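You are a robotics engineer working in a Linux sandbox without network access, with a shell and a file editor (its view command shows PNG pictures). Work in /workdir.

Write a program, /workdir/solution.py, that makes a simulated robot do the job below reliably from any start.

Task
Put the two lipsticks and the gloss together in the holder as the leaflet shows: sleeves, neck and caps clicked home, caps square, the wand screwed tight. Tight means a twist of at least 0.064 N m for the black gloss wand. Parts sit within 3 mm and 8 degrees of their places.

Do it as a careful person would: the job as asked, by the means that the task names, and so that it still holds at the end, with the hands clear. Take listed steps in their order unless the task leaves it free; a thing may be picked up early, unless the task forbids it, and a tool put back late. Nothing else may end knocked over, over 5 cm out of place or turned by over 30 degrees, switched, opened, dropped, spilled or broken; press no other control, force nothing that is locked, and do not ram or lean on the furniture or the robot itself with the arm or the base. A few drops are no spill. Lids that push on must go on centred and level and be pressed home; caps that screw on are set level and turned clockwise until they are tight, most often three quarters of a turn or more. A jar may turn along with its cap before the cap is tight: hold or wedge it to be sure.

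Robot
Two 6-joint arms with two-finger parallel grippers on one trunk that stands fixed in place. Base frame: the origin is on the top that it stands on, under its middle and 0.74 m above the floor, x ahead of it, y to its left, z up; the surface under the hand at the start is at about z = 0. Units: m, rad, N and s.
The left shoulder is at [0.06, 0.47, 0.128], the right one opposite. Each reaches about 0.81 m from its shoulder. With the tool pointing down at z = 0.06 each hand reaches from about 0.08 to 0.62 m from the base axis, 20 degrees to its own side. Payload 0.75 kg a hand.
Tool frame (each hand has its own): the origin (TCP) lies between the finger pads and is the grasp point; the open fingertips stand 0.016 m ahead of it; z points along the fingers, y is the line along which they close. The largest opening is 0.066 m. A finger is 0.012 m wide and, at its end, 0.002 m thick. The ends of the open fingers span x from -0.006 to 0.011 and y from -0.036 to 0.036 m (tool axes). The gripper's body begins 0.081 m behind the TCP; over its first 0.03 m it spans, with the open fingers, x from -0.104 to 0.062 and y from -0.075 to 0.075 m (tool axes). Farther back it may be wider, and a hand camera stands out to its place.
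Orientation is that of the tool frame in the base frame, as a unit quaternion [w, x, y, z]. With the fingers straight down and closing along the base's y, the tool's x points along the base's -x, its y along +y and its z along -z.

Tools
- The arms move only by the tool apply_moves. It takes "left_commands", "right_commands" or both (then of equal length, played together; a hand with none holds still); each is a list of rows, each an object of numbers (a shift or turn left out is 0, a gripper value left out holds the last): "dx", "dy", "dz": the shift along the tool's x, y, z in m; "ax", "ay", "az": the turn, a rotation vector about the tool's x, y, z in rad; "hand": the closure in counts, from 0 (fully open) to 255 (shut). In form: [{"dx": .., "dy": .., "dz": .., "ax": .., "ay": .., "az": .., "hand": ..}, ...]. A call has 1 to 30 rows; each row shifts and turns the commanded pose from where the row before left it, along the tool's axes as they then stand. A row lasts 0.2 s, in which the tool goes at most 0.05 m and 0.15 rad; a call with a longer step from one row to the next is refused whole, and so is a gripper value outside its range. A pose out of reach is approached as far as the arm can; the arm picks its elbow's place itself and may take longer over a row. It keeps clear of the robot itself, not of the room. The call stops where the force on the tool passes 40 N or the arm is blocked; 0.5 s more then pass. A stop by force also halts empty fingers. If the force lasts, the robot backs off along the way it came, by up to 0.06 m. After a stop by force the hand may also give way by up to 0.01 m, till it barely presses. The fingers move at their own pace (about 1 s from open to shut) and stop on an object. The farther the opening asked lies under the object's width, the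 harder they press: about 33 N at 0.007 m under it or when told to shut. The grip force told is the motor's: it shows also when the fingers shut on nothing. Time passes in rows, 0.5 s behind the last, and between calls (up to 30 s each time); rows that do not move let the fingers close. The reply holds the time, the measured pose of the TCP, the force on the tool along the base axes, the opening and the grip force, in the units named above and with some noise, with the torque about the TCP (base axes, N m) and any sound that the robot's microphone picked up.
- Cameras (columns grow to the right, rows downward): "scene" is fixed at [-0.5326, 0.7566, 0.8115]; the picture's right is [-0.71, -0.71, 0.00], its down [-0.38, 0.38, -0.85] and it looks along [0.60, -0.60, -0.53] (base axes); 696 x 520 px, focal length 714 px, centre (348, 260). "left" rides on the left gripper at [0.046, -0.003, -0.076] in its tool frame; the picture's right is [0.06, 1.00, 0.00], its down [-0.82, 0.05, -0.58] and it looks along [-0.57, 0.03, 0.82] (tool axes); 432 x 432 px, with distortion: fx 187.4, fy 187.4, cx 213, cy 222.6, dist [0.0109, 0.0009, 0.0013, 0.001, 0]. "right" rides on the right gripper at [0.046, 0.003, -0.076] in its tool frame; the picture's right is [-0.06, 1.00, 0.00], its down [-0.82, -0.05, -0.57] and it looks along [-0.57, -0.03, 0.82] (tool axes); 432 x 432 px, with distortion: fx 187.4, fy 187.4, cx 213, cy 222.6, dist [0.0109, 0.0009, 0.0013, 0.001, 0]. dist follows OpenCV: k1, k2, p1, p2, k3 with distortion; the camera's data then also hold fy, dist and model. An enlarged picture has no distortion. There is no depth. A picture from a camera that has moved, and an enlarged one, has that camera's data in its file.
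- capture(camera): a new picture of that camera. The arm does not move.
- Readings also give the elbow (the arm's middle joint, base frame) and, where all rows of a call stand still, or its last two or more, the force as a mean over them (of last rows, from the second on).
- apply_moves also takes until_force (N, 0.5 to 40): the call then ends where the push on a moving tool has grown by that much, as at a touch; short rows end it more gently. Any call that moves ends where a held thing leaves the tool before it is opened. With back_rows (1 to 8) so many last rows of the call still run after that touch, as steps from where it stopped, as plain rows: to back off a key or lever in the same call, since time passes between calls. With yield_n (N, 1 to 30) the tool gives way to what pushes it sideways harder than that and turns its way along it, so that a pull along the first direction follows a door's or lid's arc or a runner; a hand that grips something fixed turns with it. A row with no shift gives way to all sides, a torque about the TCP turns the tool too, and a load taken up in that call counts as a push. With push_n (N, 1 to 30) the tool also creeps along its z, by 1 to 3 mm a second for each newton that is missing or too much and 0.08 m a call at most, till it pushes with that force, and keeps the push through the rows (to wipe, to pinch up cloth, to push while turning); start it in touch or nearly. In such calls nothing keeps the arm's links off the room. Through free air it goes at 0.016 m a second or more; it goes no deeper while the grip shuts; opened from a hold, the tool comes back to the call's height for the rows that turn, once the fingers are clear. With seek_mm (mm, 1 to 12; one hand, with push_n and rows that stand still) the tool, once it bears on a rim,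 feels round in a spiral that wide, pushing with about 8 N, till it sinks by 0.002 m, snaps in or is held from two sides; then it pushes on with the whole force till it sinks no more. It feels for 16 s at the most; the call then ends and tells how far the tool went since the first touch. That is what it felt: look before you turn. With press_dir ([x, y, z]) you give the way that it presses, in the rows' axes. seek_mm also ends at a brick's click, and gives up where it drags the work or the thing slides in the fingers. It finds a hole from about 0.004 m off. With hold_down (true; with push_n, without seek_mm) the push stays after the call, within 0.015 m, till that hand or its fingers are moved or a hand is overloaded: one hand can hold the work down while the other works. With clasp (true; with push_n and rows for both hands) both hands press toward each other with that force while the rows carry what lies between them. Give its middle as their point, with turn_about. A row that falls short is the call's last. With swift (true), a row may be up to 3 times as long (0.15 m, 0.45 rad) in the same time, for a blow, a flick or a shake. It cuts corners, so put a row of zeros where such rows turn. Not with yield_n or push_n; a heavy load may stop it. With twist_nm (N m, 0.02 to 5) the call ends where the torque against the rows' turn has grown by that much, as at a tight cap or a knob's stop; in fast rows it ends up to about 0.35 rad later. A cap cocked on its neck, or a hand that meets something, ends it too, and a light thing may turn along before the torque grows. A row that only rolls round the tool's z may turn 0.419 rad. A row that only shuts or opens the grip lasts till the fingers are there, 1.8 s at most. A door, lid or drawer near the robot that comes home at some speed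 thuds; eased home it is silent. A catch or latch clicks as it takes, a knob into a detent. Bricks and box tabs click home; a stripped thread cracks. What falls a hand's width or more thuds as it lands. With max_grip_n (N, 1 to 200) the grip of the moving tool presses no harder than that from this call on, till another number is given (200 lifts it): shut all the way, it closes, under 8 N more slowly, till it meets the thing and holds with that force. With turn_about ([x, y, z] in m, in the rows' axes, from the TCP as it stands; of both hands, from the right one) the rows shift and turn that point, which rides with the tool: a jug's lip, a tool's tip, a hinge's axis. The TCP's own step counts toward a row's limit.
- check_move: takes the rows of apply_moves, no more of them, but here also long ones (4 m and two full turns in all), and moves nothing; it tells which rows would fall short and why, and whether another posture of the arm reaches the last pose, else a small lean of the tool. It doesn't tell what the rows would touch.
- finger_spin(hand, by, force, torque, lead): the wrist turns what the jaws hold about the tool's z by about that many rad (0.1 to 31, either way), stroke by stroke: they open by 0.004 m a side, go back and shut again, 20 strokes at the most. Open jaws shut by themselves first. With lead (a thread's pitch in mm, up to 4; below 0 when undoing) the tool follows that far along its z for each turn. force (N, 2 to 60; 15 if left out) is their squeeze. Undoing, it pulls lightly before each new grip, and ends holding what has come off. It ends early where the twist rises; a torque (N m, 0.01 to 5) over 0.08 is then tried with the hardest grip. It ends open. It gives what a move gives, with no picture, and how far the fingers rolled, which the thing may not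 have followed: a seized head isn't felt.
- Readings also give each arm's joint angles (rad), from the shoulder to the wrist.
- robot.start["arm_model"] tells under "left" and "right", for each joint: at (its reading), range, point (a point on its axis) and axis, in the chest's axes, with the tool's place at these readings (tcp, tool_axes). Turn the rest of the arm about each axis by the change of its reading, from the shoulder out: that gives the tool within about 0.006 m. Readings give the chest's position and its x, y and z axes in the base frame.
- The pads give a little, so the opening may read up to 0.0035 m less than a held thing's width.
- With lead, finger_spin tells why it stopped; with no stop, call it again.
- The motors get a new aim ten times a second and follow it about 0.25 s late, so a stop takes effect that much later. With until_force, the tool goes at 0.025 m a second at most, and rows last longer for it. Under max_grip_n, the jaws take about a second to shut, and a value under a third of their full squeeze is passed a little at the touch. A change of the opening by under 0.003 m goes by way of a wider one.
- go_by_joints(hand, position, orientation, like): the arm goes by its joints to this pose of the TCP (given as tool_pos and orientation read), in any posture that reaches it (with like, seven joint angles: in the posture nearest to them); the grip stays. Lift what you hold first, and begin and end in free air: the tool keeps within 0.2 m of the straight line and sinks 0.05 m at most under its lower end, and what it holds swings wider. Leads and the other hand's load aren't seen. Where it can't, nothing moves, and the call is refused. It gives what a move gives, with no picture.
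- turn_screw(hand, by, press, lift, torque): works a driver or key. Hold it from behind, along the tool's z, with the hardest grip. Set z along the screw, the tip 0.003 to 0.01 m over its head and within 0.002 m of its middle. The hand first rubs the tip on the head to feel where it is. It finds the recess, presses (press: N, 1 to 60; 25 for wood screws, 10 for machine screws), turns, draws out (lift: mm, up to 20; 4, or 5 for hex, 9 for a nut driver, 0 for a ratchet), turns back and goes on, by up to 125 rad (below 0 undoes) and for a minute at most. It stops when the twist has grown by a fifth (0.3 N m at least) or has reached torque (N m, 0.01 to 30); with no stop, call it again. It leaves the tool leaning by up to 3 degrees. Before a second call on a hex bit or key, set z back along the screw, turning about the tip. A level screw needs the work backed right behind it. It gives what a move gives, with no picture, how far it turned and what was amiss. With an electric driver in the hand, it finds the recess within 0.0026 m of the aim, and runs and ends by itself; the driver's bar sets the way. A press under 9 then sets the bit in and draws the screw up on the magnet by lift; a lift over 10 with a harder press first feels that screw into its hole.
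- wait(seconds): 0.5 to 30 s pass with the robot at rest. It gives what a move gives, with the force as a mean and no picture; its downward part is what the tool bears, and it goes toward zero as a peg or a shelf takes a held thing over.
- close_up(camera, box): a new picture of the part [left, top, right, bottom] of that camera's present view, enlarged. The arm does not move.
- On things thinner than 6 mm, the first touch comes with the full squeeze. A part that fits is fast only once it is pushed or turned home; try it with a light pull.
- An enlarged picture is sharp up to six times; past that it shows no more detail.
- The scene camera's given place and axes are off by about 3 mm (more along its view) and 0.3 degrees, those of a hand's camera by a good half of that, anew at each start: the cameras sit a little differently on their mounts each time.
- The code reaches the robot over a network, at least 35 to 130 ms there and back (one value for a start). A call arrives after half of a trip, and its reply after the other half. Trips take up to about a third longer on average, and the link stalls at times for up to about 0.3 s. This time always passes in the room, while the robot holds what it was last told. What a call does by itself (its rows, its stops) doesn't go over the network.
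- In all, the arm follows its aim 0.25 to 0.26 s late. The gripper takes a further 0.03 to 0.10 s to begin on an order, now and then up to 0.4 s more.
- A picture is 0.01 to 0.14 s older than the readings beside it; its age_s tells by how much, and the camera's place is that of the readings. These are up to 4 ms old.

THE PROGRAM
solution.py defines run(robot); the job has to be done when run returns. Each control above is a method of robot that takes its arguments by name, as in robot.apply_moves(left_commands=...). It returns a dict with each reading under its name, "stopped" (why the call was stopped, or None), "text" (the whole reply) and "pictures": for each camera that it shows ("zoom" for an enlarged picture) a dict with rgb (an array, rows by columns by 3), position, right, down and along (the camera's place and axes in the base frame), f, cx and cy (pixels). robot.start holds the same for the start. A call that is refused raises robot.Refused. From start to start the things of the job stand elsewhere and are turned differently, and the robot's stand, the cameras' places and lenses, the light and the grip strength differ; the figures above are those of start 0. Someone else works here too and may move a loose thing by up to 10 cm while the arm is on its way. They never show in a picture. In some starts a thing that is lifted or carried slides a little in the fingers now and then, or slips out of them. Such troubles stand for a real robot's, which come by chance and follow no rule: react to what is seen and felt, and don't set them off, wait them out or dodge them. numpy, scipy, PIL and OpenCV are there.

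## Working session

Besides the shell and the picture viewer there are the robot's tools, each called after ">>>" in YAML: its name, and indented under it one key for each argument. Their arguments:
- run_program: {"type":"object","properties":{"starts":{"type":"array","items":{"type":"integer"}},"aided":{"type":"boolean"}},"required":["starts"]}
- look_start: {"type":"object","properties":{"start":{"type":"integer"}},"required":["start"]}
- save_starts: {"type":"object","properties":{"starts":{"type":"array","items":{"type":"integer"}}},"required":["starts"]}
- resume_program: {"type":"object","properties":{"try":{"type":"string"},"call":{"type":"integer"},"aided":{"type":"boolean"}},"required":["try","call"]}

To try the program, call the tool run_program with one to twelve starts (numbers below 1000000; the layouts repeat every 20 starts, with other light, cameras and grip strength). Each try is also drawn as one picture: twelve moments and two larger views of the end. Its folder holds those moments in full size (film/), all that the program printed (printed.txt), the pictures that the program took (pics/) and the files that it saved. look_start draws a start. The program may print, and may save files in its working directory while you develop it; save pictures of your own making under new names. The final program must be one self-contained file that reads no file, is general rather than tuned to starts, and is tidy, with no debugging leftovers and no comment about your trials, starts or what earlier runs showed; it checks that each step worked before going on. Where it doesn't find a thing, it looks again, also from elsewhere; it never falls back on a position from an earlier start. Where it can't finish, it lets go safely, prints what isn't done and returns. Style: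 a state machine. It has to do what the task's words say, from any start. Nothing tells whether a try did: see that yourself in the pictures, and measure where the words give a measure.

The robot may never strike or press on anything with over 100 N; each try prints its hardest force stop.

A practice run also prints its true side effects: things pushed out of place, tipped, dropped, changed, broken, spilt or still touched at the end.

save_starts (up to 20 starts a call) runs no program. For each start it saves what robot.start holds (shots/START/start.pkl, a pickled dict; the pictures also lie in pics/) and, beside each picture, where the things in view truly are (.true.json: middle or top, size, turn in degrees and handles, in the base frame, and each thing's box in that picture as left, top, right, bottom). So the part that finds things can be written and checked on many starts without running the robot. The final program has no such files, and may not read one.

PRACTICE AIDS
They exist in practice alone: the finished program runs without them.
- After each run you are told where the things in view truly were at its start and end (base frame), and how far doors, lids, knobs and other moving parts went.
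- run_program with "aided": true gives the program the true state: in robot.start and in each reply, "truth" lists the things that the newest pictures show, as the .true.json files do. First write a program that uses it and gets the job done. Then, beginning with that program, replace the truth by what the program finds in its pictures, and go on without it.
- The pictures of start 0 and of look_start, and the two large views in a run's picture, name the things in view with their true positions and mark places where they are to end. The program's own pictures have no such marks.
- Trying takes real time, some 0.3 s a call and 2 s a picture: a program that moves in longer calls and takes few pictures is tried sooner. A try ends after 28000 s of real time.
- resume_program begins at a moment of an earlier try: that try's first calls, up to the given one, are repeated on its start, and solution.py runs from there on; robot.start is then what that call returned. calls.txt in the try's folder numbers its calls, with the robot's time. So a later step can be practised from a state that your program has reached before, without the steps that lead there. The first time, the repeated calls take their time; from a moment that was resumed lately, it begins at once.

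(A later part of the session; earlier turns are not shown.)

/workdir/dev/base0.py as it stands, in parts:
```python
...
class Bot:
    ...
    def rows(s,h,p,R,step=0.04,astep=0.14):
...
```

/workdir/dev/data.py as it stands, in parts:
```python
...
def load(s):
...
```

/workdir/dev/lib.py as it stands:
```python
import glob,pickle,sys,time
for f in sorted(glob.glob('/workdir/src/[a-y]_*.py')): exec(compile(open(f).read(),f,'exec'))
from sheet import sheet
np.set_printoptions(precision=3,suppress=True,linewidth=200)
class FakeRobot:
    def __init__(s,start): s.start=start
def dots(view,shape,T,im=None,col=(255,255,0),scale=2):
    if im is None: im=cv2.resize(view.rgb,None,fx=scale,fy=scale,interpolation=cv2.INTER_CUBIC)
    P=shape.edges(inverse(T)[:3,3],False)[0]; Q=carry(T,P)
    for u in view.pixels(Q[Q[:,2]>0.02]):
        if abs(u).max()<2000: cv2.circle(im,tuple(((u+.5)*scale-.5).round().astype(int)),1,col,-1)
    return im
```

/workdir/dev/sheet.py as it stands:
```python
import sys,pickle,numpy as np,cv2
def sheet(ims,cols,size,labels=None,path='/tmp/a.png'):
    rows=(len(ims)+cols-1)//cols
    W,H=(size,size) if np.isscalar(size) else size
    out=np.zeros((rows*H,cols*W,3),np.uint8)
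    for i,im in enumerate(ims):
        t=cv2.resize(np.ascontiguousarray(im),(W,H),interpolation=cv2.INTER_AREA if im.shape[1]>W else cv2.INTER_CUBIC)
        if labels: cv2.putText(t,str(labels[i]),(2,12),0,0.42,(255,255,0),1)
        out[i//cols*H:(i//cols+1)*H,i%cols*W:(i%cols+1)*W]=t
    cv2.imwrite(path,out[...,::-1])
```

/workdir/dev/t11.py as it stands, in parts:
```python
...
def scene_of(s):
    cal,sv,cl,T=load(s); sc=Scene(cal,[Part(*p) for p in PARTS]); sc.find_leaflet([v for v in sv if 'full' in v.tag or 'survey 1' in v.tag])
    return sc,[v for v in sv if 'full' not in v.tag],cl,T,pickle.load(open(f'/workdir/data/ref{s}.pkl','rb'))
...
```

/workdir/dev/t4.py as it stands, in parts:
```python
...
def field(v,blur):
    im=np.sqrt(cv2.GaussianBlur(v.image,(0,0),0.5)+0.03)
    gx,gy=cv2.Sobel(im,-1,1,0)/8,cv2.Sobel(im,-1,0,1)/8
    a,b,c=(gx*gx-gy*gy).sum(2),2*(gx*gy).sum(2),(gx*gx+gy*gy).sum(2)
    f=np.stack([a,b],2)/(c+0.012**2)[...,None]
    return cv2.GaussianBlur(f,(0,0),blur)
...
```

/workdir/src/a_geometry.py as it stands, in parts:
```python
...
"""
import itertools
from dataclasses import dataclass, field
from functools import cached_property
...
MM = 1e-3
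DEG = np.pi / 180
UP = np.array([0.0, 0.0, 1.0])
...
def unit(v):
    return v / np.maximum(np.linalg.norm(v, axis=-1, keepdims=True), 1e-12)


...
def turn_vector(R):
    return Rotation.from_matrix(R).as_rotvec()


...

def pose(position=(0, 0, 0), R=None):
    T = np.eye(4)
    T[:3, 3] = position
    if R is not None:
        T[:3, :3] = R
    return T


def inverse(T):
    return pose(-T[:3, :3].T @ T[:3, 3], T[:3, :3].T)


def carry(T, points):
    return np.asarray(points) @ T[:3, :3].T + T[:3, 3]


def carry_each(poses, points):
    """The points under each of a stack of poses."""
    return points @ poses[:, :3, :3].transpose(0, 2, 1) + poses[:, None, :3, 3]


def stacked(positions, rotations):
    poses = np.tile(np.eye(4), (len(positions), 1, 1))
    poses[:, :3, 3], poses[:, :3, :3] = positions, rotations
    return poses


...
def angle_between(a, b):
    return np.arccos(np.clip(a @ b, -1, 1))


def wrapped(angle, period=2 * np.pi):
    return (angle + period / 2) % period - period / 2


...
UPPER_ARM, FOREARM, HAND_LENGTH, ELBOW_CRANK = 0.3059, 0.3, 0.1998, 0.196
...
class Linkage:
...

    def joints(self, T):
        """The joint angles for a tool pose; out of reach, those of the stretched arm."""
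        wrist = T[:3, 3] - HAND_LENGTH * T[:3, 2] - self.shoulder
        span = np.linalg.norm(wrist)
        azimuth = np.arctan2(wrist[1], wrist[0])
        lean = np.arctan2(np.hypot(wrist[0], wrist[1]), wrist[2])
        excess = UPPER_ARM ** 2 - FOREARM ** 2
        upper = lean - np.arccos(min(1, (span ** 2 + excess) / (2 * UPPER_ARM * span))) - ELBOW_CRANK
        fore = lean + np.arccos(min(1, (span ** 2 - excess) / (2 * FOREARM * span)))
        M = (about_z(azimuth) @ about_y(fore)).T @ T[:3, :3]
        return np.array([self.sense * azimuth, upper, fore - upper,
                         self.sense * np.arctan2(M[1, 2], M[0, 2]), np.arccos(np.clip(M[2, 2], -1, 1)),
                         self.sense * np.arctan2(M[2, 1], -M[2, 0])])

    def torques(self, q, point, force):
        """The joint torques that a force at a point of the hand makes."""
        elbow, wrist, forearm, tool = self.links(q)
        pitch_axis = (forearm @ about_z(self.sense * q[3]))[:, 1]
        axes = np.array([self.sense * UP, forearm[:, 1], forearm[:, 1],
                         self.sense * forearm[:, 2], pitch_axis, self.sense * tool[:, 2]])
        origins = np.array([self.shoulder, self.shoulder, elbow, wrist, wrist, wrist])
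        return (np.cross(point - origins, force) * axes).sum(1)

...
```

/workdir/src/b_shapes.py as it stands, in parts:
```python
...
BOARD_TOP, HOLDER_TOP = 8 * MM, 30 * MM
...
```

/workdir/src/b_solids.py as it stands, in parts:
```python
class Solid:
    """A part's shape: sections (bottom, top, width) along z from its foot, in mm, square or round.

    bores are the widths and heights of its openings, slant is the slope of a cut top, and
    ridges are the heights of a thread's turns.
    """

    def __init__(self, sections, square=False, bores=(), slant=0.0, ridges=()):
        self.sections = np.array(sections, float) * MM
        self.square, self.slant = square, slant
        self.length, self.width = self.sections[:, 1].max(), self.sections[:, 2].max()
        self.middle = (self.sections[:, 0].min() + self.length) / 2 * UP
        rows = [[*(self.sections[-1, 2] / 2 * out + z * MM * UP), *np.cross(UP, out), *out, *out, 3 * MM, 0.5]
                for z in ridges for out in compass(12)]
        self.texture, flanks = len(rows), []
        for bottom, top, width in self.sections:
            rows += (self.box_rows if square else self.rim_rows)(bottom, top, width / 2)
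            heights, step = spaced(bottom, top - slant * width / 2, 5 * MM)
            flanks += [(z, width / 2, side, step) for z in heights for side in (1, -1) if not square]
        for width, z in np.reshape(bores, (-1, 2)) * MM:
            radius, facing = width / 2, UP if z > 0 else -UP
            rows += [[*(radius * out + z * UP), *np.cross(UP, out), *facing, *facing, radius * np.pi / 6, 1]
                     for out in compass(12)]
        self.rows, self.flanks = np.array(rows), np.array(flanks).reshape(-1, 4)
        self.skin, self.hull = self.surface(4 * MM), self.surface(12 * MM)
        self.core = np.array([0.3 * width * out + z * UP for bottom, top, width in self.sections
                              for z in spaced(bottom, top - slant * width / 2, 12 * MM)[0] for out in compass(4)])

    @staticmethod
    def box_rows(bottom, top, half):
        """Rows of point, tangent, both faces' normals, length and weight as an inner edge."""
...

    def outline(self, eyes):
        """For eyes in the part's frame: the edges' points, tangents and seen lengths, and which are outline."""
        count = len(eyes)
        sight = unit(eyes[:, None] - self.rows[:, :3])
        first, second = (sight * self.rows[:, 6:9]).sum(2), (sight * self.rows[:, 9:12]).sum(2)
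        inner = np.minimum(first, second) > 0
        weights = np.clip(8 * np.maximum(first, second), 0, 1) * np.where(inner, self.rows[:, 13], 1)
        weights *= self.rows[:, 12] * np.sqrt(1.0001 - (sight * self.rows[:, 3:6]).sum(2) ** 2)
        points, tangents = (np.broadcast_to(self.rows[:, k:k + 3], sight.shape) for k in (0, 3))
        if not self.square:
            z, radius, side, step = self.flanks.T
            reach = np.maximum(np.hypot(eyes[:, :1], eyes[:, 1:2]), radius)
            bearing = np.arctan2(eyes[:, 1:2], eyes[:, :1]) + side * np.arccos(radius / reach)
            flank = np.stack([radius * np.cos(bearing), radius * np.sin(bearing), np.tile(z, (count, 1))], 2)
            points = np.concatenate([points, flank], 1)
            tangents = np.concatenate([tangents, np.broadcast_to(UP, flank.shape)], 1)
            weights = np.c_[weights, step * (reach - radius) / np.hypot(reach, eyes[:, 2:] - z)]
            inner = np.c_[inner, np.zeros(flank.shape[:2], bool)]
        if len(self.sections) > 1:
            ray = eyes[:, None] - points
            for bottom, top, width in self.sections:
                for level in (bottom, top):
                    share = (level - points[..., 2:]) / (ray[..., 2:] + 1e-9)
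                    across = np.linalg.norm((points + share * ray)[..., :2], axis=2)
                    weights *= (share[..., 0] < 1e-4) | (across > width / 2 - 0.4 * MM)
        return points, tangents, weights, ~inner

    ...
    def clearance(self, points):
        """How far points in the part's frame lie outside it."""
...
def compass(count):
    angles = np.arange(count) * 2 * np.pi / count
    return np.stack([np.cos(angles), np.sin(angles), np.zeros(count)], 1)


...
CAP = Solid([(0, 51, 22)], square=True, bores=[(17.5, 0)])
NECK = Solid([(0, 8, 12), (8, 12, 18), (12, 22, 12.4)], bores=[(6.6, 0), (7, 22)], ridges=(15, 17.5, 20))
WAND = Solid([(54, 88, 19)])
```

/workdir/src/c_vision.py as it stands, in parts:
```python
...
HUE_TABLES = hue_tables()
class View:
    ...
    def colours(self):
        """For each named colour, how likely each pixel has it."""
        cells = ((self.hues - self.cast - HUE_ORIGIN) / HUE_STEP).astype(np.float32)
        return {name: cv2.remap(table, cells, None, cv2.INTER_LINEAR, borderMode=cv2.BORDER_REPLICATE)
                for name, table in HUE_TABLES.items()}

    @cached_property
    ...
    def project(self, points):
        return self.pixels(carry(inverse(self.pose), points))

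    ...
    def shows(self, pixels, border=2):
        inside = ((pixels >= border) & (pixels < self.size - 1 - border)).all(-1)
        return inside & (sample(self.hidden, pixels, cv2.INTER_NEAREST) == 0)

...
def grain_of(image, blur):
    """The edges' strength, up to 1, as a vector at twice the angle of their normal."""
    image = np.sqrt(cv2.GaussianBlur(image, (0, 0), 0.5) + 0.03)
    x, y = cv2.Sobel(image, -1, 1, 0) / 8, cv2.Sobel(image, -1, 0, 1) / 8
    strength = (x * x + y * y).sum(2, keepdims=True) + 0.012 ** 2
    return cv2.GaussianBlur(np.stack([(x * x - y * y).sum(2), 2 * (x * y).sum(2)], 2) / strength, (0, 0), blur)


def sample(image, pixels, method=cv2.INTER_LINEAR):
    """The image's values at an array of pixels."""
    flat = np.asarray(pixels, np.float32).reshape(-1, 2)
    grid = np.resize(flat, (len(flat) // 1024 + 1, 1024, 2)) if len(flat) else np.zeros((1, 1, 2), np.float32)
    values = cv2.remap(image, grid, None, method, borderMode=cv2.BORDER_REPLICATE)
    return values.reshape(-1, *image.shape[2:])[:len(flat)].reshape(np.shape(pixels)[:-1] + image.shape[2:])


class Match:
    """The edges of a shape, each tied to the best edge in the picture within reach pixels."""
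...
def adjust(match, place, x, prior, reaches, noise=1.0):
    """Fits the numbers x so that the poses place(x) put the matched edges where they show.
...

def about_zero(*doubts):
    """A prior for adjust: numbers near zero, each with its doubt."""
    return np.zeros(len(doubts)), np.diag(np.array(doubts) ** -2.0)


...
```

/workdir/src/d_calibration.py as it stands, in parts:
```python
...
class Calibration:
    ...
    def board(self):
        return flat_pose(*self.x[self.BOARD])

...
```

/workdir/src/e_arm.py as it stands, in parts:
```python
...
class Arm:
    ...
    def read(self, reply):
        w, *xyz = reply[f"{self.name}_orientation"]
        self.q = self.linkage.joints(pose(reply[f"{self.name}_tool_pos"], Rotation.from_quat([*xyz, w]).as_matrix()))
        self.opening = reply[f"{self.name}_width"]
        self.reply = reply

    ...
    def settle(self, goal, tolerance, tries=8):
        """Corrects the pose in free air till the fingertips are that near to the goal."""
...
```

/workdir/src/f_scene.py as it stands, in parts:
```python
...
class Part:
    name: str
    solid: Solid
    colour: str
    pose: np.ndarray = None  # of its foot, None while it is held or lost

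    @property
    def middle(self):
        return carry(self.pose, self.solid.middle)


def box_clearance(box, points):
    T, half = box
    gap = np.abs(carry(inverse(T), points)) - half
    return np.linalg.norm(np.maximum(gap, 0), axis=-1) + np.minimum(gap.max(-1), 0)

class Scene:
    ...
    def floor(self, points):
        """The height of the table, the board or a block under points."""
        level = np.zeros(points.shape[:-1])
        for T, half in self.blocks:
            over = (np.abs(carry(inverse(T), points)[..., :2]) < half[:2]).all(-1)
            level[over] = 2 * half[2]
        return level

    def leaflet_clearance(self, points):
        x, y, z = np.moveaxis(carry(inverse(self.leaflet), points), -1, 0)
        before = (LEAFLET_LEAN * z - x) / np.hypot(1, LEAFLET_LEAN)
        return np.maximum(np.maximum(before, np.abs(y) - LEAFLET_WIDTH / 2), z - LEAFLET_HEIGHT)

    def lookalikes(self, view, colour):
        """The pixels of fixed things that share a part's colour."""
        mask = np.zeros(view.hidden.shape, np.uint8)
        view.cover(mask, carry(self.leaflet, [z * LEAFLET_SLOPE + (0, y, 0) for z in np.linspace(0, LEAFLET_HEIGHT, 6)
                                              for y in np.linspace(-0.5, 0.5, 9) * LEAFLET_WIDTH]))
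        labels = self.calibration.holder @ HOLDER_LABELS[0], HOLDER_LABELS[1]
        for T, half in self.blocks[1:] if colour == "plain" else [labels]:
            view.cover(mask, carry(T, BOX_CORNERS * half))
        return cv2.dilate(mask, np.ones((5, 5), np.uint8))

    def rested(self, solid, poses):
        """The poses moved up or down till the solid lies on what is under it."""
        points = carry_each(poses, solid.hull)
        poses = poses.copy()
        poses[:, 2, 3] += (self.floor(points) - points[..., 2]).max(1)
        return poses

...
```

>>> run_program:
  starts: [201]
  aided: true

```text
start 201: the program ran to its end; ended at 139 s after 124 calls; force stops 0; side effects: none; picture: runs/021_start201/film.png
truly, at the start (base frame, m): garnet lipstick case middle [0.384, -0.122, 0.02], turned 41.0 degrees; garnet lipstick bullet middle [0.398, 0.02, 0.026], turned 17.0 degrees; petal lipstick case middle [0.367, -0.074, 0.02], turned 85.0 degrees; petal lipstick bullet middle [0.131, -0.061, 0.018], turned 179.0 degrees; coral gloss tube middle [0.131, -0.28, 0.01], turned 12.0 degrees; gold twist sleeve middle [0.242, 0.225, 0.024], turned -130.0 degrees; garnet lipstick cap middle [0.439, 0.064, 0.026], turned 46.0 degrees; silver twist sleeve middle [0.145, -0.123, 0.008], turned -90.0 degrees; petal lipstick cap middle [0.221, 0.018, 0.034], turned -160.0 degrees; white wiper neck middle [0.321, -0.368, 0.011], turned 6.0 degrees; black gloss wand middle [0.38, -0.275, 0.06], turned 90.0 degrees; steel lipstick holder middle [0.29, -0.06, 0.019], turned -90.0 degrees; green work board middle [0.3, -0.06, 0.035], turned -90.0 degrees; lip set leaflet middle [0.565, -0.06, 0.133], turned -90.0 degrees; white wash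 cloth middle [0.255, -0.492, 0.019]
truly, at the end (base frame, m): garnet lipstick case middle [0.384, -0.122, 0.02], turned 41.0 degrees; garnet lipstick bullet middle [0.398, 0.02, 0.026], turned 17.0 degrees; petal lipstick case middle [0.367, -0.074, 0.02], turned 85.0 degrees; petal lipstick bullet middle [0.131, -0.061, 0.018], turned 179.0 degrees; coral gloss tube middle [0.131, -0.28, 0.01], turned 12.0 degrees; gold twist sleeve middle [0.242, 0.225, 0.024], turned -130.0 degrees; garnet lipstick cap middle [0.439, 0.064, 0.026], turned 46.0 degrees; silver twist sleeve middle [0.145, -0.123, 0.008], turned -90.0 degrees; petal lipstick cap middle [0.221, 0.018, 0.034], turned -160.0 degrees; white wiper neck middle [0.321, -0.368, 0.011], turned 6.0 degrees; black gloss wand middle [0.38, -0.275, 0.06], turned 90.0 degrees; white wash cloth middle [0.255, -0.492, 0.019]; white tray middle [0.075, -0.712, 0.018], turned -90.0 degrees; lilac tray middle [0.39, -0.755, 0.018], turned -90.0 degrees; green work board middle [0.3, -0.06, 0.035], turned -90.0 degrees; steel lipstick holder middle [0.29, -0.06, 0.019], turned -90.0 degrees
0 up [0.0027, 0.0004, -1.0] z 16.4 guess 16.0 F 12.9 2 q [ 0.19 -0.07  2.44  0.02  0.79 -0.14]
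-30 up [0.5023, 0.0018, -0.8647] z 15.5 guess 14.5 F 16.3 2 q [ 0.24  0.27  2.09 -0.04  1.32 -0.07]
-40 up [0.6427, -0.0014, -0.7661] z 14.4 guess 13.1 F 12.6 2 q [ 0.24  0.39  1.99 -0.04  1.48 -0.06]
-50 up [0.7687, -0.0019, -0.6396] z 19.5 guess 27.6 F 13.2 6 q [ 0.25  0.49  1.9  -0.05  1.65 -0.06]
-60 up [0.8646, -0.0022, -0.5025] z 42.1 guess 49.6 F 15.7 6 q [ 0.25  0.55  1.81 -0.06  1.85 -0.06]
-70 up [0.9396, -0.001, -0.3422] z 67.7 guess 70.0 F 12.8 4 q [ 0.26  0.6   1.74 -0.07  2.05 -0.06]
40 up [-0.6473, 0.0029, -0.7623] z 19.2 guess 17.7 F 13.0 3 q [-0.06  0.27  2.18  1.05  0.85 -2.13]
50 up [-0.7693, 0.0054, -0.6389] z 18.3 guess 16.8 F 14.3 3 q [-0.13  0.33  2.2   1.25  0.96 -2.38]
60 up [-0.8701, 0.0012, -0.4928] z 16.8 guess 15.7 F 15.4 3 q [-0.19  0.42  2.22  1.39  1.11 -2.57]
70 up [-0.9408, -0.0021, -0.3389] z 30.4 guess 32.3 F 12.4 2 q [-0.24  0.48  2.21  1.46  1.27 -2.66]
80 up [-0.9845, -0.0137, -0.175] z 47.1 guess 47.9 F 13.7 3 q [-0.26  0.53  2.21  1.52  1.43 -2.71]
```

```bash
cd /workdir/dev; python3 - <<'E'
from lib import *
L=pickle.load(open('../runs/021_start201/log.pkl','rb'))
ims=[l['pic']['rgb'] for l in L if l['tag']=='low']+[cv2.imread(f'../runs/021_start201/s{t}.png')[...,::-1] for t in (60,-50)]
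sheet(ims,3,480)
E
```

```text
(no output)
```

View /tmp/a.png

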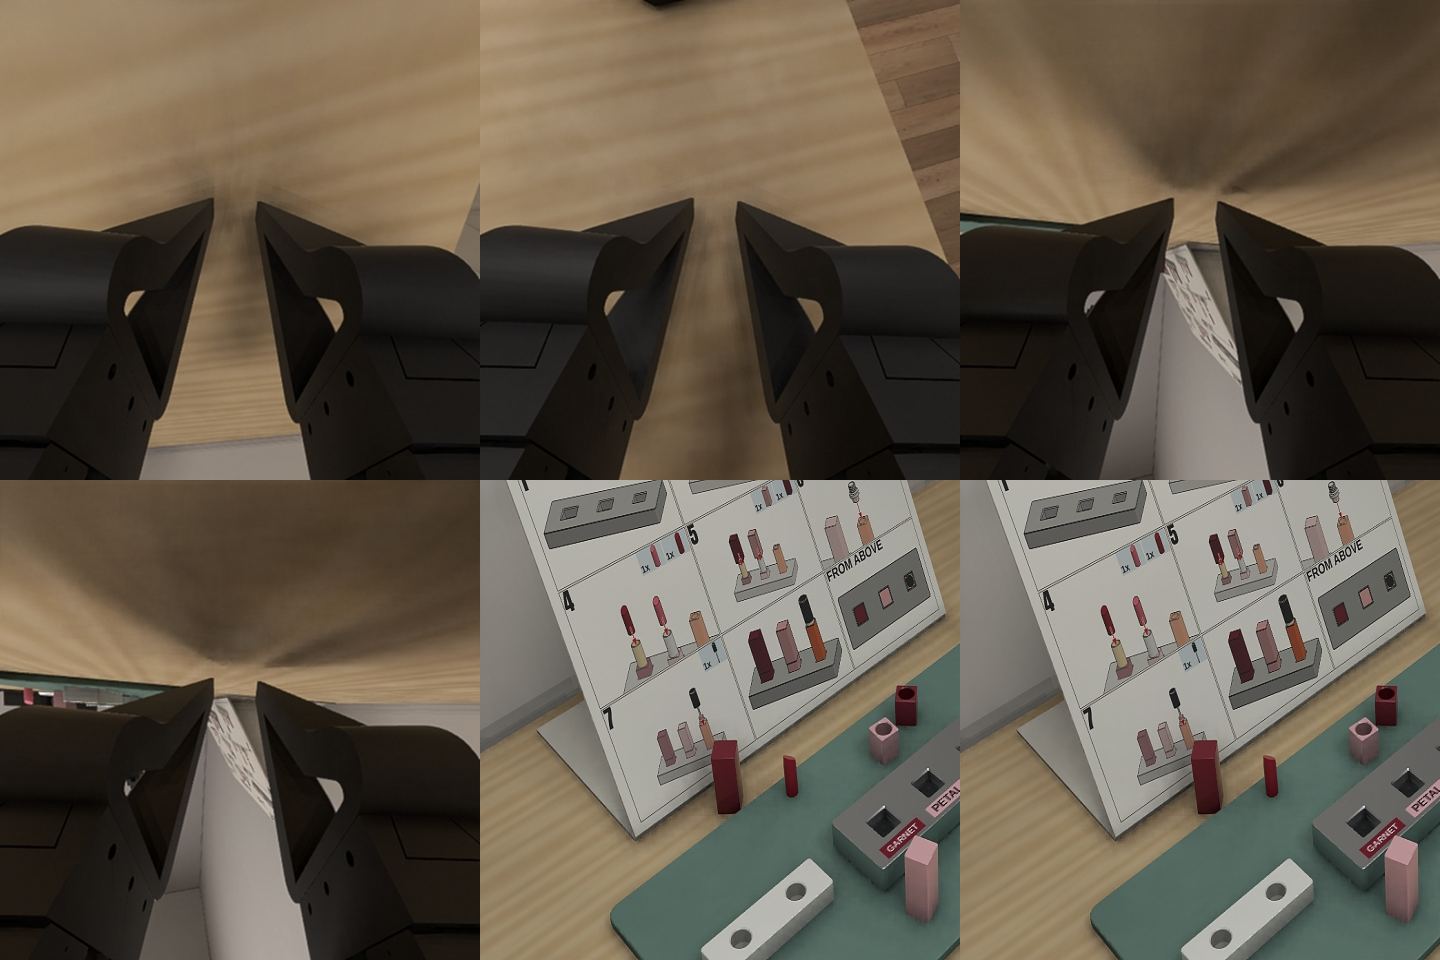

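```bash
cd /workdir/dev; python3 - <<'E'
from lib import *
ims=[];lab=[]
for r in ('010','011'):
    L=pickle.load(open(f'../runs/{r}_start9/log.pkl','rb'))
    for l in L:
        if l['tag'].split()[0] in('over','after') and 'petal' not in l['tag'] and (r=='010' or 'wand' in l['tag'] or 'neck' in l['tag']): ims.append(l['pic']['rgb']); lab.append(r+l['tag'])
print(lab); sheet(ims[:20],5,330,lab)
E
```

```text
['010over garnet case', '010after garnet case', '010over gold sleeve', '010after gold sleeve', '010over garnet cap', '010after garnet cap', '010over coral tube', '010after coral tube', '010over wiper neck', '010after wiper neck', '011over wiper neck', '011after wiper neck', '011over gloss wand']
```

View /tmp/a.png

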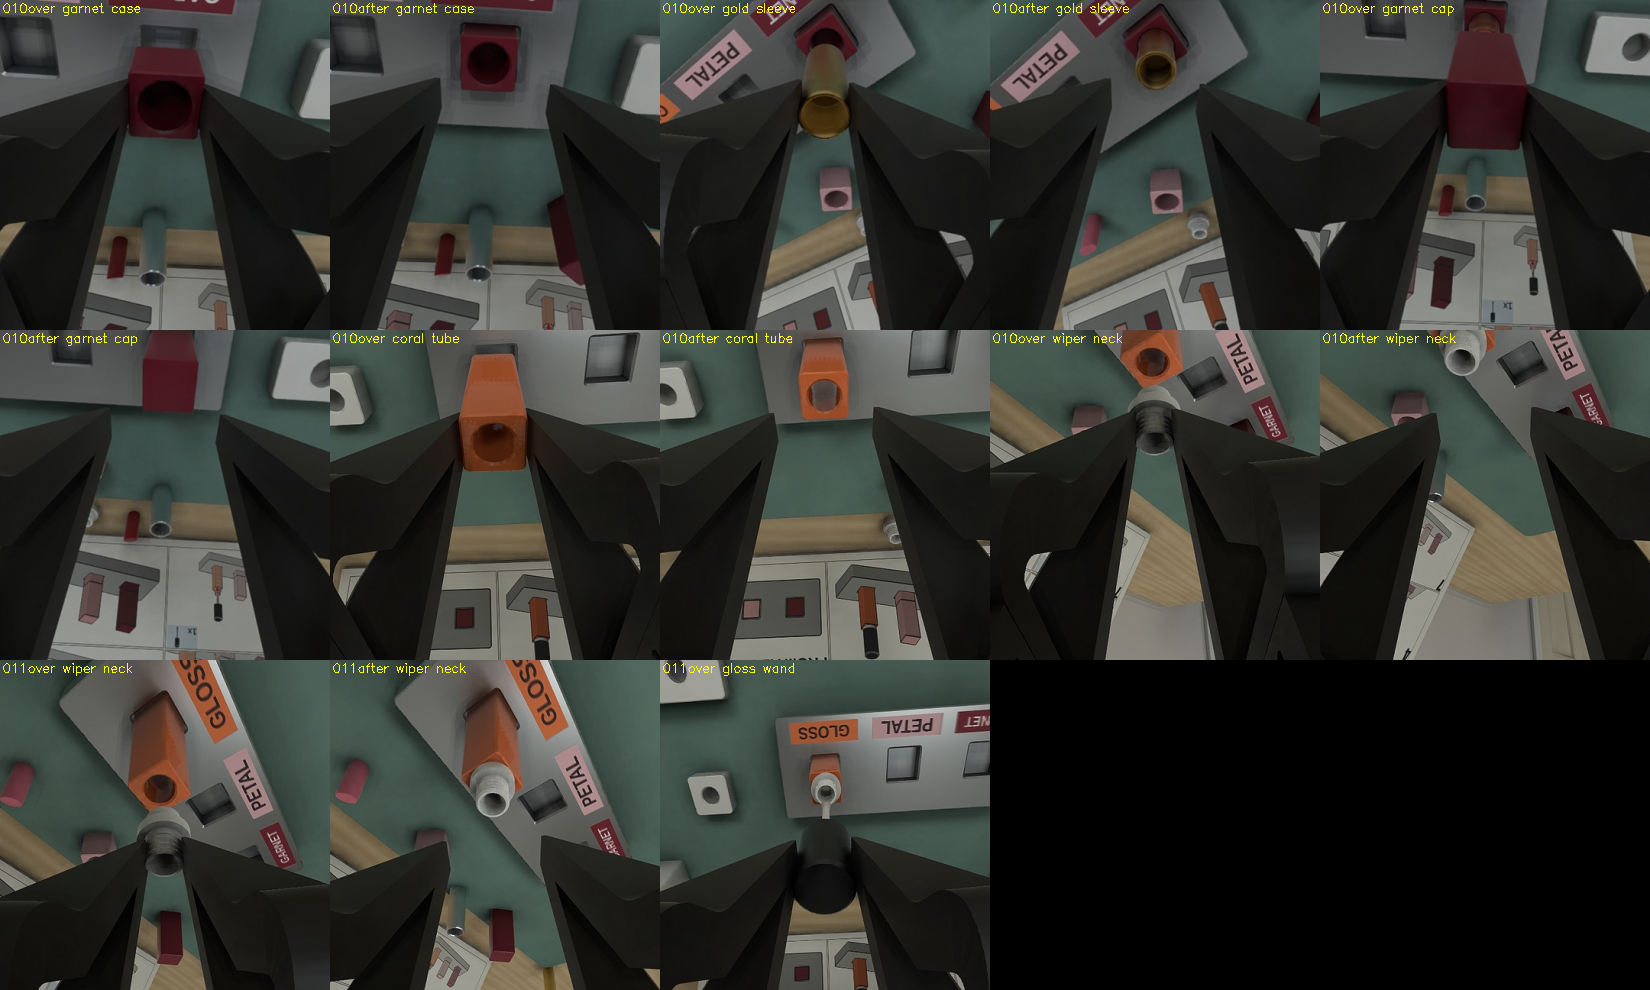

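```bash
cd /workdir; python3 - <<'E'
s=open('src/a_geometry.py').read()
s=s.replace("import itertools\n","import copy\nimport itertools\n")
old=s[s.index('def about_z'):s.index('def pose(')]
s=s.replace(old,'''def about_axis(angle, first, second):
    R = np.tile(np.eye(3), np.shape(angle) + (1, 1))
    R[..., first, first] = R[..., second, second] = np.cos(angle)
    R[..., second, first] = np.sin(angle)
    R[..., first, second] = -R[..., second, first]
    return R


def about_z(angle):
    return about_axis(angle, 0, 1)


def about_y(angle):
    return about_axis(angle, 2, 0)


''')
old=s[s.index('    def joints(self, T):'):s.index('    def torques')]
s=s.replace(old,'''    def joints(self, T):
        """The joint angles for a tool pose or a stack of them; out of reach, those of the stretched arm."""
        x, y, z = np.moveaxis(T[..., :3, 3] - HAND_LENGTH * T[..., :3, 2] - self.shoulder, -1, 0)
        span, azimuth, lean = np.sqrt(x * x + y * y + z * z), np.arctan2(y, x), np.arctan2(np.hypot(x, y), z)
        excess = UPPER_ARM ** 2 - FOREARM ** 2
        upper = lean - np.arccos(np.minimum(1, (span ** 2 + excess) / (2 * UPPER_ARM * span))) - ELBOW_CRANK
        fore = lean + np.arccos(np.minimum(1, (span ** 2 - excess) / (2 * FOREARM * span)))
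        M = about_y(-fore) @ about_z(-azimuth) @ T[..., :3, :3]
        return np.stack([self.sense * azimuth, upper, fore - upper,
                         self.sense * np.arctan2(M[..., 1, 2], M[..., 0, 2]), np.arccos(np.clip(M[..., 2, 2], -1, 1)),
                         self.sense * np.arctan2(M[..., 2, 1], -M[..., 2, 0])], -1)

''')
open('src/a_geometry.py','w').write(s)

s=open('src/b_solids.py').read()
s=s.replace('''    ridges are the heights of a thread's turns.
    """

    def __init__(self, sections, square=False, bores=(), slant=0.0, ridges=()):''','''    ridges are the heights of a thread's turns, and lying are the tilts at which it rests on its side.
    """

    def __init__(self, sections, square=False, bores=(), slant=0.0, ridges=(), lying=(90,)):''')
s=s.replace('''is the slope of a cut top, and
''','''is the slope of a cut top,
''')
s=s.replace('''        self.square, self.slant = square, slant
''','''        self.square, self.slant, self.rests = square, slant, np.array([0, 180, *lying]) * DEG
''')
s=s.replace('''        self.texture, flanks = len(rows), []
''','''        self.texture, flanks = len(rows), []
''')
s=s.replace('''    def outline(self, eyes):''','''    def above(self, height):
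        """The same solid, showing only above that height on its axis."""
        upper = copy.copy(self)
        upper.rows, upper.core = self.rows[self.rows[:, 2] > height], self.core[self.core[:, 2] > height]
        upper.flanks = self.flanks[self.flanks[:, 0] > height]
        return upper

    def outline(self, eyes):''')
s=s.replace("ridges=(15, 17.5, 20))","ridges=(15, 17.5, 20),\n             lying=(70, 90, 105))")
s=s.replace("WAND = Solid([(54, 88, 19)])","WAND = Solid([(0, 10, 5), (10, 54, 3.4), (54, 88, 19)], lying=(83, 90))")
s=s.replace('''        self.core = np.array([0.3 * width * out + z * UP for bottom, top, width in self.sections
''','''        self.core = np.array([0.3 * width * out + z * UP for bottom, top, width in self.sections if width > 8 * MM
''')
s=s.replace('''        self.middle = (self.sections[:, 0].min() + self.length) / 2 * UP
''','')
s=s.replace('''for out in compass(4)])

    @staticmethod''','''for out in compass(4)])
        self.middle = (self.core[0, 2] + self.core[-1, 2]) / 2 * UP

    @staticmethod''')
open('src/b_solids.py','w').write(s)

s=open('src/c_vision.py').read()
s=s.replace('''        return {name: cv2.remap(table, cells, None, cv2.INTER_LINEAR, borderMode=cv2.BORDER_REPLICATE)
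                for name, table in HUE_TABLES.items()}
''','''        colours = {name: cv2.remap(table, cells, None, cv2.INTER_LINEAR, borderMode=cv2.BORDER_REPLICATE)
                   for name, table in HUE_TABLES.items()}
        return dict(colours, black=colours["plain"] * np.clip(3 - 4 * self.image.mean(2), 0, 1))
''')
open('src/c_vision.py','w').write(s)

s=open('src/f_scene.py').read()
s=s.replace('''    pose: np.ndarray = None  # of its foot, None while it is held or lost

    @property
    def middle(self):
        return carry(self.pose, self.solid.middle)
''','''    pose: np.ndarray = None  # of its foot, None while it is held or lost
    views: list = field(default_factory=list)  # those that show it at this pose
    rival: np.ndarray = None  # a pose with the ends changed over that the views allow as well

    @property
    def middle(self):
        return carry(self.pose, self.solid.middle)

    def lose(self):
        self.pose, self.views, self.rival = None, [], None
''')
s=s.replace('''    def lookalikes(''','''    def others(self, part=None):
        return [other for other in self.parts if other is not part and other.pose is not None]

    def vacant(self, part, T):
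        """Whether the part can have that pose without lying in another thing."""
        core = carry(T, part.solid.core)
        return self.leaflet_clearance(core).min() > 0 and all(
            other.solid.clearance(carry(inverse(other.pose), core)).min() > 0
            and part.solid.clearance(carry(inverse(T) @ other.pose, other.solid.core)).min() > 0
            for other in self.others(part))

    def lookalikes(''')
open('src/f_scene.py','w').write(s)
E
cat > src/g_finding.py <<'E'


# ---------------------------------------------------------------------------- finding parts

CELL = 3 * MM
LEVELS = np.arange(5, 75, 6) * MM
LEAST_LIKENESS = {"plain": 0.1, "black": 0.2, "gold": 0.2, "petal": 0.25, "garnet": 0.25, "coral": 0.25}
SURE_MARGIN = 12


def likeness(solid, colour, poses, views):
    """How well each pose explains the views' edges and colours, in mm of edge, and the length of edge seen."""
    total, length = np.zeros(len(poses)), np.zeros(len(poses))
    for view in views:
        seen = inverse(view.pose) @ poses
        points, tangents, weights, outer = solid.outline(-np.einsum("nij,ni->nj", seen[:, :3, :3], seen[:, :3, 3]))
        points, tangents = carry_each(seen, points), tangents @ seen[:, :3, :3].transpose(0, 2, 1)
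        pixels, core = view.pixels(points), view.pixels(carry_each(seen, solid.core))
        x, y = np.moveaxis(unit(tangents[..., :2] - points[..., :2] / points[..., 2:] * tangents[..., 2:]), 2, 0)
        grain = sample(view.grain, pixels)
        edge = grain[..., 0] * (y * y - x * x) - 2 * grain[..., 1] * x * y
        across = np.stack([-y, x], 2)
        across *= np.sign((across * (pixels - core.mean(1, keepdims=True))).sum(2, keepdims=True))
        across *= 1.5 + 0.8 * MM * view.focal / np.maximum(points[..., 2:], 0.03)
        tint = view.colours[colour]
        border = sample(tint, pixels - across) - sample(tint, pixels + across)
        filling = sample(tint, core).mean(1, keepdims=True)
        weights = weights * view.shows(pixels) / MM
        total += (weights * (edge - 0.3 + outer * (0.4 * border + 0.5 * filling - 0.15))).sum(1)
        length += weights.sum(1)
    return total, length


def moved(solid, poses, steps):
    """The poses shifted, and turned about the solid's middle, along the base axes."""
    turns = Rotation.from_rotvec(steps[:, 3:]).as_matrix() @ poses[:, :3, :3]
    return stacked(carry_each(poses, solid.middle[None])[:, 0] + steps[:, :3] - turns @ solid.middle, turns)


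def climb(solid, colour, poses, views, spread, settle=None):
    """A random search for the likeliest pose near some poses: its likeness per mm of edge, and the pose."""
    random = np.random.default_rng(0)
    for scale in (1, 1, 0.7, 0.5, 0.3, 0.2):
        best = poses[np.argsort(-likeness(solid, colour, poses, views)[0])[:8]]
        steps = random.normal(size=(120, 6)) * scale * spread
        steps[:len(best)] = 0
        poses = moved(solid, np.resize(best, (120, 4, 4)), steps)
        poses = settle(solid, poses) if settle else poses
    total, length = likeness(solid, colour, poses, views)
    k = total.argmax()
    return total[k] / (length[k] + 60), poses[k]


def fit(solid, T, views, doubts, start=None):
    """The pose near T whose edges lie on those in the views; the fit begins at start."""
    start = T if start is None else start
    step = np.r_[carry(start, solid.middle) - carry(T, solid.middle), turn_vector(start[:3, :3] @ T[:3, :3].T)]

    def place(x):
        return moved(solid, T[None], x[None])[0]

    step, _, _ = adjust(lambda poses, reach: [Match(view, solid, P, reach) for view, P in zip(views, poses)],
                        lambda x: [inverse(view.pose) @ place(x) for view in views],
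                        step, about_zero(*doubts), (5, 4, 3), noise=1.5)
    return place(step)


def facing(views, point, count=8):
    """The views that show a point largest."""
    showing = [view for view in views if view.shows(view.project(point), -20)]
    return sorted(showing, key=lambda view: np.linalg.norm(view.pose[:3, 3] - point) / view.focal)[:count]


def at_rest(solid, T):
    """The pose turned onto the nearest way of resting on a level face, and the angle that this takes."""
    up = T[2, :3]
    tilt = solid.rests[np.abs(solid.rests - np.arccos(np.clip(up[2], -1, 1))).argmin()]
    side = np.arctan2(up[1], up[0])
    side -= wrapped(side, np.pi / 2) * solid.square
    level = T[:3, :3] @ about_z(side) @ about_y(tilt) @ UP
    angle = angle_between(level, UP)
    return moved(solid, T[None], np.r_[0, 0, 0, angle * unit(np.cross(level, UP))][None])[0], angle


def reversals(solid, T):
    """The pose, and the others in which the solid fills about the same space."""
    turns = [np.eye(3), about_y(np.pi)]
    if solid.square and solid.length < 1.2 * solid.width:
        turns += [about_z(k * np.pi / 2) @ about_y(np.pi / 2) for k in range(4)]
    if solid.slant:
        turns = [R @ about_z(k * np.pi / 4) for R in turns for k in range(8)]
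    return np.array([T @ pose(solid.middle - R @ solid.middle, R) for R in turns])


def place_part(scene, part, T, views):
    """Sets a loose part's pose from a rough one and the views of it, telling its ends apart where they allow."""
    solid = part.solid
    level, angle = at_rest(solid, T)
    if angle < 8 * DEG:
        T, doubts = scene.rested(solid, level[None])[0], np.r_[2 * MM, 2 * MM, 0.3 * MM, 0.5 * DEG, 0.5 * DEG, 6 * DEG]
    else:
        doubts = np.r_[[2 * MM] * 3, [4 * DEG] * 3]
    options = reversals(solid, T)
    scores = np.where(options[:, 2, 2] < -0.9, -SURE_MARGIN, 0.0)
    for k, option in enumerate(scene.rested(solid, options)):
        options[k] = fit(solid, option, views, doubts)
        for view in views:
            own = fit(solid, options[k], [view], np.r_[[0.7 * MM] * 3, [DEG] * 3])
            scores[k] += likeness(solid, part.colour, own[None], [view])[0][0]
    best = scores.argmax()
    scores[options[:, :3, 2] @ options[best, :3, 2] > 0.7] -= 1e3
    part.pose, part.views = options[best], views
    part.margin = scores[best] + 1e3 - scores.max()
    part.rival = options[scores.argmax()] if part.margin < SURE_MARGIN else None


def peaks(values, places, spacing, least, count):
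    """The places of the highest local maxima."""
    top = (values == ndimage.maximum_filter(values, spacing)) & (values > least)
    return places[top][np.argsort(-values[top])[:count]]


class Search:
    """Looks for lost parts in a set of views, within a box on the table."""

    SPREAD = np.r_[[1.5 * MM] * 3, 3 * DEG, 3 * DEG, 6 * DEG]

    def __init__(self, scene, views, low, high):
        self.scene, self.views = scene, views
        self.grid = np.stack(np.meshgrid(np.arange(low[0], high[0], CELL), np.arange(low[1], high[1], CELL), LEVELS,
                                         indexing="ij"), -1)
        self.pixels = [view.project(self.grid).astype(np.float32) for view in views]
        self.shown = [view.shows(pixels) for view, pixels in zip(views, self.pixels)]
        self.free = (self.grid[..., 2] > scene.floor(self.grid) + 2 * MM) & (scene.leaflet_clearance(self.grid) > 0)
        for part in scene.others():
            self.free &= part.solid.clearance(carry(inverse(part.pose), self.grid)) > 3 * MM
        self.volumes = {}

    def volume(self, colour):
        """For each cell, the share of the views that show that colour there."""
        if colour not in self.volumes:
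            votes, voters = 0, 0.5
            for view, pixels, shown in zip(self.views, self.pixels, self.shown):
                say = shown * (1 - 0.75 * sample(self.scene.lookalikes(view, colour), pixels))
                votes, voters = votes + sample(view.colours[colour], pixels) * say ** 2, voters + say
            self.volumes[colour] = self.free * votes / voters
        return self.volumes[colour]

    def colour_spots(self, colour):
        """The places where a colour gathers, the likeliest first."""
        columns = ndimage.gaussian_filter(self.volume(colour), (1, 1, 0.5)).max(2)
        return peaks(ndimage.white_tophat(columns, 13), self.grid[:, :, 0], 7, 0.12, 10)

    def ring_spots(self, solid):
        """The places where a ring shows at the height of a standing solid's top."""
        low, high = self.grid[0, 0, 0], self.grid[-1, -1, 0]
        tops = np.stack(np.meshgrid(np.arange(low[0], high[0], MM), np.arange(low[1], high[1], MM), [0.0]), -1)[:, :, 0]
        tops[..., 2] = np.minimum(self.scene.floor(tops), BOARD_TOP) + solid.length
        votes, voters = 0, 0.5
        for view in self.views:
            pixels = view.project(tops)
            shown = view.shows(pixels)[..., None]
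            votes, voters = votes + shown * grain_of(sample(view.image, pixels), 0.7), voters + shown
        x, y = np.meshgrid(np.arange(-10, 11), np.arange(-10, 11))
        band = np.exp(-(np.hypot(x, y) - solid.sections[-1, 2] / 2 / MM + 0.5) ** 2)
        rings = sum(cv2.filter2D((votes / voters)[..., k], -1, wave(2 * np.arctan2(y, x)) * band / band.sum())
                    for k, wave in enumerate((np.cos, np.sin)))
        return peaks(rings, tops, 15, 0.15, 5)

    def poses_over(self, part, spot):
        """Poses in which the part covers a spot and much of its colour, standing, leaning or lying."""
        solid, count = part.solid, 6000
        random = np.random.default_rng(0)
        tilts = random.choice([0, 0, 0, 28, 68, 90, 90, 90, 90, 110, 180], count) * DEG
        turns = about_z(random.uniform(0, 2 * np.pi, count)) @ about_y(tilts)
        pins = solid.core[random.integers(len(solid.core), size=count)]
        places = spot - (turns @ pins[..., None])[..., 0] + random.normal(size=(count, 3)) * 2 * MM
        poses = self.scene.rested(solid, stacked(places, turns))
        cells = (carry_each(poses, solid.core) - self.grid[0, 0, 0]) / (CELL, CELL, LEVELS[1] - LEVELS[0])
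        filling = ndimage.map_coordinates(self.volume(part.colour), np.moveaxis(cells, 2, 0), order=1).mean(1)
        return poses[np.argsort(-filling)[:400]]

    def candidates(self, part):
        """The poses that the part may have, each after its likeness."""
        starts = [self.poses_over(part, spot) for spot in self.colour_spots(part.colour)]
        if not part.solid.square:
            starts += [pose(top - part.solid.length * UP)[None] for top in self.ring_spots(part.solid)]
        return [climb(part.solid, part.colour, poses, facing(self.views, carry(poses[0], part.solid.middle)),
                      self.SPREAD, self.scene.rested) for poses in starts]

    def locate(self, parts):
        """Gives each of the parts the likeliest pose that no other part takes up."""
        found = [(score, part, T) for part in parts for score, T in self.candidates(part)]
        self.found = found
        for score, part, T in sorted(found, key=lambda candidate: -candidate[0]):
            if part.pose is None and score > LEAST_LIKENESS[part.colour] and self.scene.vacant(part, T):
                place_part(self.scene, part, T, facing(self.views, carry(T, part.solid.middle), 6))
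                part.score = score
E
cat > dev/t12.py <<'E'
from t11 import *
for s in map(int,sys.argv[1:]):
    sc,sv,cl,T,ref=scene_of(s); B=sc.calibration.board[:3,3]; t0=time.time()
    loose=list(sc.parts); sc.parts.append(Part('wand',WAND,'black',sc.calibration.board@pose((0.08,-0.215,0.016))))
    S=Search(sc,sv,B+(-0.32,-0.42,0),B+(0.24,0.42,0)); S.locate(loose)
    for p in loose:
        R=ref[p.name]; c=carry(R,p.solid.middle)
        if p.pose is None: print(s,p.name,'MISS <<<'); continue
        d=np.linalg.norm(p.middle-c)/MM; a=angle_between(p.pose[:3,2],R[:3,2])/DEG
        false=max([f[0] for f in S.found if f[1] is p and np.linalg.norm(carry(f[2],p.solid.middle)-c)>0.02 and sc.vacant(p,f[2])]+[0])
        print(s,f"{p.name:24s} tilt {T[p.name]['tilt']:3d} score {p.score:.2f} false {false:.2f} d {d:.1f} ang {a:3.0f} margin {p.margin:.0f}",'<<<' if d>2 or a>8 else '', '?' if p.rival is not None else '')
    print('time',time.time()-t0)
    pickle.dump(dict(leaflet=sc.leaflet,poses={p.name:p.pose for p in sc.parts},plain=S.volume('plain')[:,:,0],low=S.grid[0,0,0]),open(f'/workdir/data/found{s}.pkl','wb'))
E
cat > dev/env.sh <<'E'
export OMP_NUM_THREADS=1 OPENBLAS_NUM_THREADS=1 MALLOC_TRIM_THRESHOLD_=2000000000 MALLOC_MMAP_THRESHOLD_=2000000000
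E
cd dev; . ./env.sh; (python3 t12.py $(seq 200 2 219) > /tmp/r1.txt & python3 t12.py $(seq 201 2 219) > /tmp/r2.txt; wait); cat /tmp/r1.txt /tmp/r2.txt | awk '/<<<|\?|silver|neck/ || $6>0 || /time/' | grep -v time; grep time /tmp/r1.txt | head -3
```

```text
200 silver twist sleeve      tilt   0 score 0.36 false 0.36 d 399.2 ang  69 margin 11 <<< ?
200 garnet lipstick bullet   tilt  90 score 0.79 false 0.00 d 1.8 ang   5 margin 11  ?
200 white wiper neck         tilt   0 score 0.66 false 0.20 d 0.8 ang 178 margin 5 <<< ?
202 coral gloss tube         tilt   0 score 0.86 false 0.24 d 2.3 ang   0 margin 72 <<< 
202 silver twist sleeve      tilt   0 score 0.39 false 0.36 d 1.0 ang   0 margin 69  
202 petal lipstick bullet    tilt   0 score 0.63 false 0.01 d 2.4 ang   1 margin 42 <<< 
202 white wiper neck         tilt   0 score 0.49 false 0.14 d 0.6 ang 178 margin 26 <<< 
204 petal lipstick case      tilt  90 score 0.71 false 0.13 d 1.0 ang 178 margin 0 <<< ?
204 silver twist sleeve      tilt   0 score 0.47 false 0.33 d 0.4 ang   0 margin 92  
204 garnet lipstick cap      tilt   0 score 0.63 false 0.11 d 2.2 ang   1 margin 25 <<< 
204 white wiper neck         tilt   0 score 0.54 false 0.15 d 1.1 ang 175 margin 6 <<< ?
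206 silver twist sleeve      tilt   0 score 0.36 false 0.36 d 373.2 ang  67 margin 11 <<< ?
206 petal lipstick bullet    tilt   0 score 0.78 false 0.78 d 211.3 ang  90 margin 47 <<< 
206 white wiper neck         tilt 105 score 0.30 false 0.18 d 1.0 ang  15 margin 27 <<< 
208 silver twist sleeve      tilt   0 score 0.33 false 0.33 d 437.8 ang  68 margin 14 <<< 
208 petal lipstick bullet    tilt   0 score 0.78 false 0.78 d 316.3 ang  90 margin 10 <<< ?
208 white wiper neck         tilt   0 score 0.61 false 0.16 d 0.3 ang 178 margin 4 <<< ?
210 silver twist sleeve      tilt   0 score 0.35 false 0.35 d 620.6 ang 105 margin 18 <<< 
210 petal lipstick bullet    tilt   0 score 0.78 false 0.78 d 216.9 ang  90 margin 11 <<< ?
210 white wiper neck         tilt   0 score 0.64 false 0.16 d 0.3 ang   3 margin 6  ?
212 garnet lipstick case     tilt  90 score 0.49 false 0.00 d 0.3 ang   0 margin 4  ?
212 silver twist sleeve      tilt  90 score 0.66 false 0.34 d 0.6 ang   1 margin 12  
212 white wiper neck         tilt   0 score 0.53 false 0.16 d 0.2 ang   3 margin 1  ?
214 coral gloss tube         tilt  90 score 0.97 false 0.30 d 0.2 ang   0 margin 1  ?
214 silver twist sleeve      tilt   0 score 0.32 false 0.32 d 369.7 ang  90 margin 10 <<< ?
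214 petal lipstick cap       tilt  77 score 0.82 false 0.00 d 0.9 ang   0 margin 54  
214 white wiper neck         tilt   0 score 0.60 false 0.16 d 0.6 ang 178 margin 4 <<< ?
216 silver twist sleeve      tilt   0 score 0.35 false 0.35 d 539.0 ang 106 margin 14 <<< 
216 white wiper neck         tilt 105 score 0.35 false 0.10 d 0.2 ang   1 margin 57  
218 petal lipstick case      tilt  23 score 0.80 false 0.00 d 1.1 ang   2 margin 122  
218 silver twist sleeve      tilt   0 score 0.33 false 0.33 d 530.4 ang 106 margin 14 <<< 
218 white wiper neck         tilt   0 score 0.59 false 0.13 d 0.6 ang 179 margin 39 <<< 
201 coral gloss tube         tilt  90 score 0.92 false 0.24 d 0.6 ang   1 margin 4  ?
201 silver twist sleeve      tilt  90 score 0.61 false 0.35 d 0.3 ang   1 margin 23  
201 white wiper neck         tilt   0 score 0.72 false 0.18 d 0.3 ang 177 margin 3 <<< ?
203 garnet lipstick case     tilt  31 score 0.66 false 0.00 d 0.5 ang   1 margin 92  
203 coral gloss tube         tilt  90 score 0.96 false 0.31 d 2.4 ang 180 margin 0 <<< ?
203 silver twist sleeve      tilt   0 score 0.36 false 0.36 d 566.8 ang  68 margin 11 <<< ?
203 petal lipstick bullet    tilt  90 score 0.87 false 0.00 d 1.0 ang   7 margin 9  ?
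203 white wiper neck         tilt   0 score 0.60 false 0.17 d 0.7 ang   4 margin 35  
205 silver twist sleeve      tilt   0 score 0.32 false 0.32 d 304.6 ang  40 margin 3 <<< ?
205 garnet lipstick cap      tilt  90 score 0.82 false 0.04 d 0.6 ang 179 margin 9 <<< ?
205 white wiper neck         tilt   0 score 0.60 false 0.18 d 0.6 ang   2 margin 6  ?
207 petal lipstick case      tilt  90 score 0.82 false 0.00 d 0.3 ang   1 margin 8  ?
207 gold twist sleeve        tilt   0 score 0.86 false 0.12 d 2.2 ang   1 margin 76 <<< 
207 silver twist sleeve      tilt   0 score 0.36 false 0.36 d 0.2 ang   0 margin 61  
207 garnet lipstick cap      tilt  90 score 0.71 false 0.02 d 1.0 ang   1 margin 1  ?
207 white wiper neck         tilt   0 score 0.67 false 0.19 d 0.5 ang   2 margin 21  
209 silver twist sleeve      tilt   0 score 0.36 false 0.36 d 450.3 ang  69 margin 10 <<< ?
209 garnet lipstick cap      tilt   0 score 0.77 false 0.00 d 2.3 ang   0 margin 32 <<< 
209 petal lipstick cap       tilt   0 score 0.86 false 0.16 d 2.4 ang   1 margin 54 <<< 
209 white wiper neck         tilt   0 score 0.57 false 0.14 d 0.5 ang   3 margin 22  
211 silver twist sleeve      tilt   0 score 0.34 false 0.23 d 0.9 ang   0 margin 82  
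211 white wiper neck         tilt   0 score 0.56 false 0.15 d 0.7 ang 176 margin 9 <<< ?
213 silver twist sleeve      tilt   0 score 0.37 false 0.37 d 503.7 ang  67 margin 10 <<< ?
213 petal lipstick cap       tilt   0 score 0.74 false 0.00 d 2.1 ang   1 margin 34 <<< 
213 white wiper neck         tilt   0 score 0.56 false 0.17 d 0.4 ang 178 margin 9 <<< ?
215 garnet lipstick case     tilt  90 score 0.46 false 0.02 d 0.3 ang   1 margin 22  
215 silver twist sleeve      tilt   0 score 0.36 false 0.36 d 453.2 ang  67 margin 11 <<< ?
215 garnet lipstick bullet   tilt  90 score 0.88 false 0.00 d 1.2 ang   6 margin 35  
215 petal lipstick cap       tilt   0 score 0.66 false 0.13 d 2.1 ang   0 margin 35 <<< 
215 white wiper neck         tilt 105 score 0.43 false 0.17 d 1.0 ang   0 margin 21  
217 gold twist sleeve        tilt   0 score 0.82 false 0.32 d 2.2 ang   1 margin 55 <<< 
217 silver twist sleeve      tilt   0 score 0.36 false 0.36 d 288.9 ang  67 margin 11 <<< ?
217 garnet lipstick cap      tilt   0 score 0.56 false 0.00 d 2.4 ang   0 margin 19 <<< 
217 white wiper neck         tilt   0 score 0.65 false 0.18 d 0.5 ang   2 margin 25  
219 silver twist sleeve      tilt   0 score 0.33 false 0.33 d 380.2 ang  57 margin 0 <<< ?
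219 petal lipstick bullet    tilt   0 score 0.78 false 0.78 d 290.3 ang  91 margin 23 <<< 
219 garnet lipstick cap      tilt  66 score 0.55 false 0.00 d 0.2 ang   0 margin 14  
219 white wiper neck         tilt   0 score 0.69 false 0.18 d 0.8 ang   5 margin 2  ?
time 53.459633588790894
time 57.65294432640076
time 50.66558027267456
```

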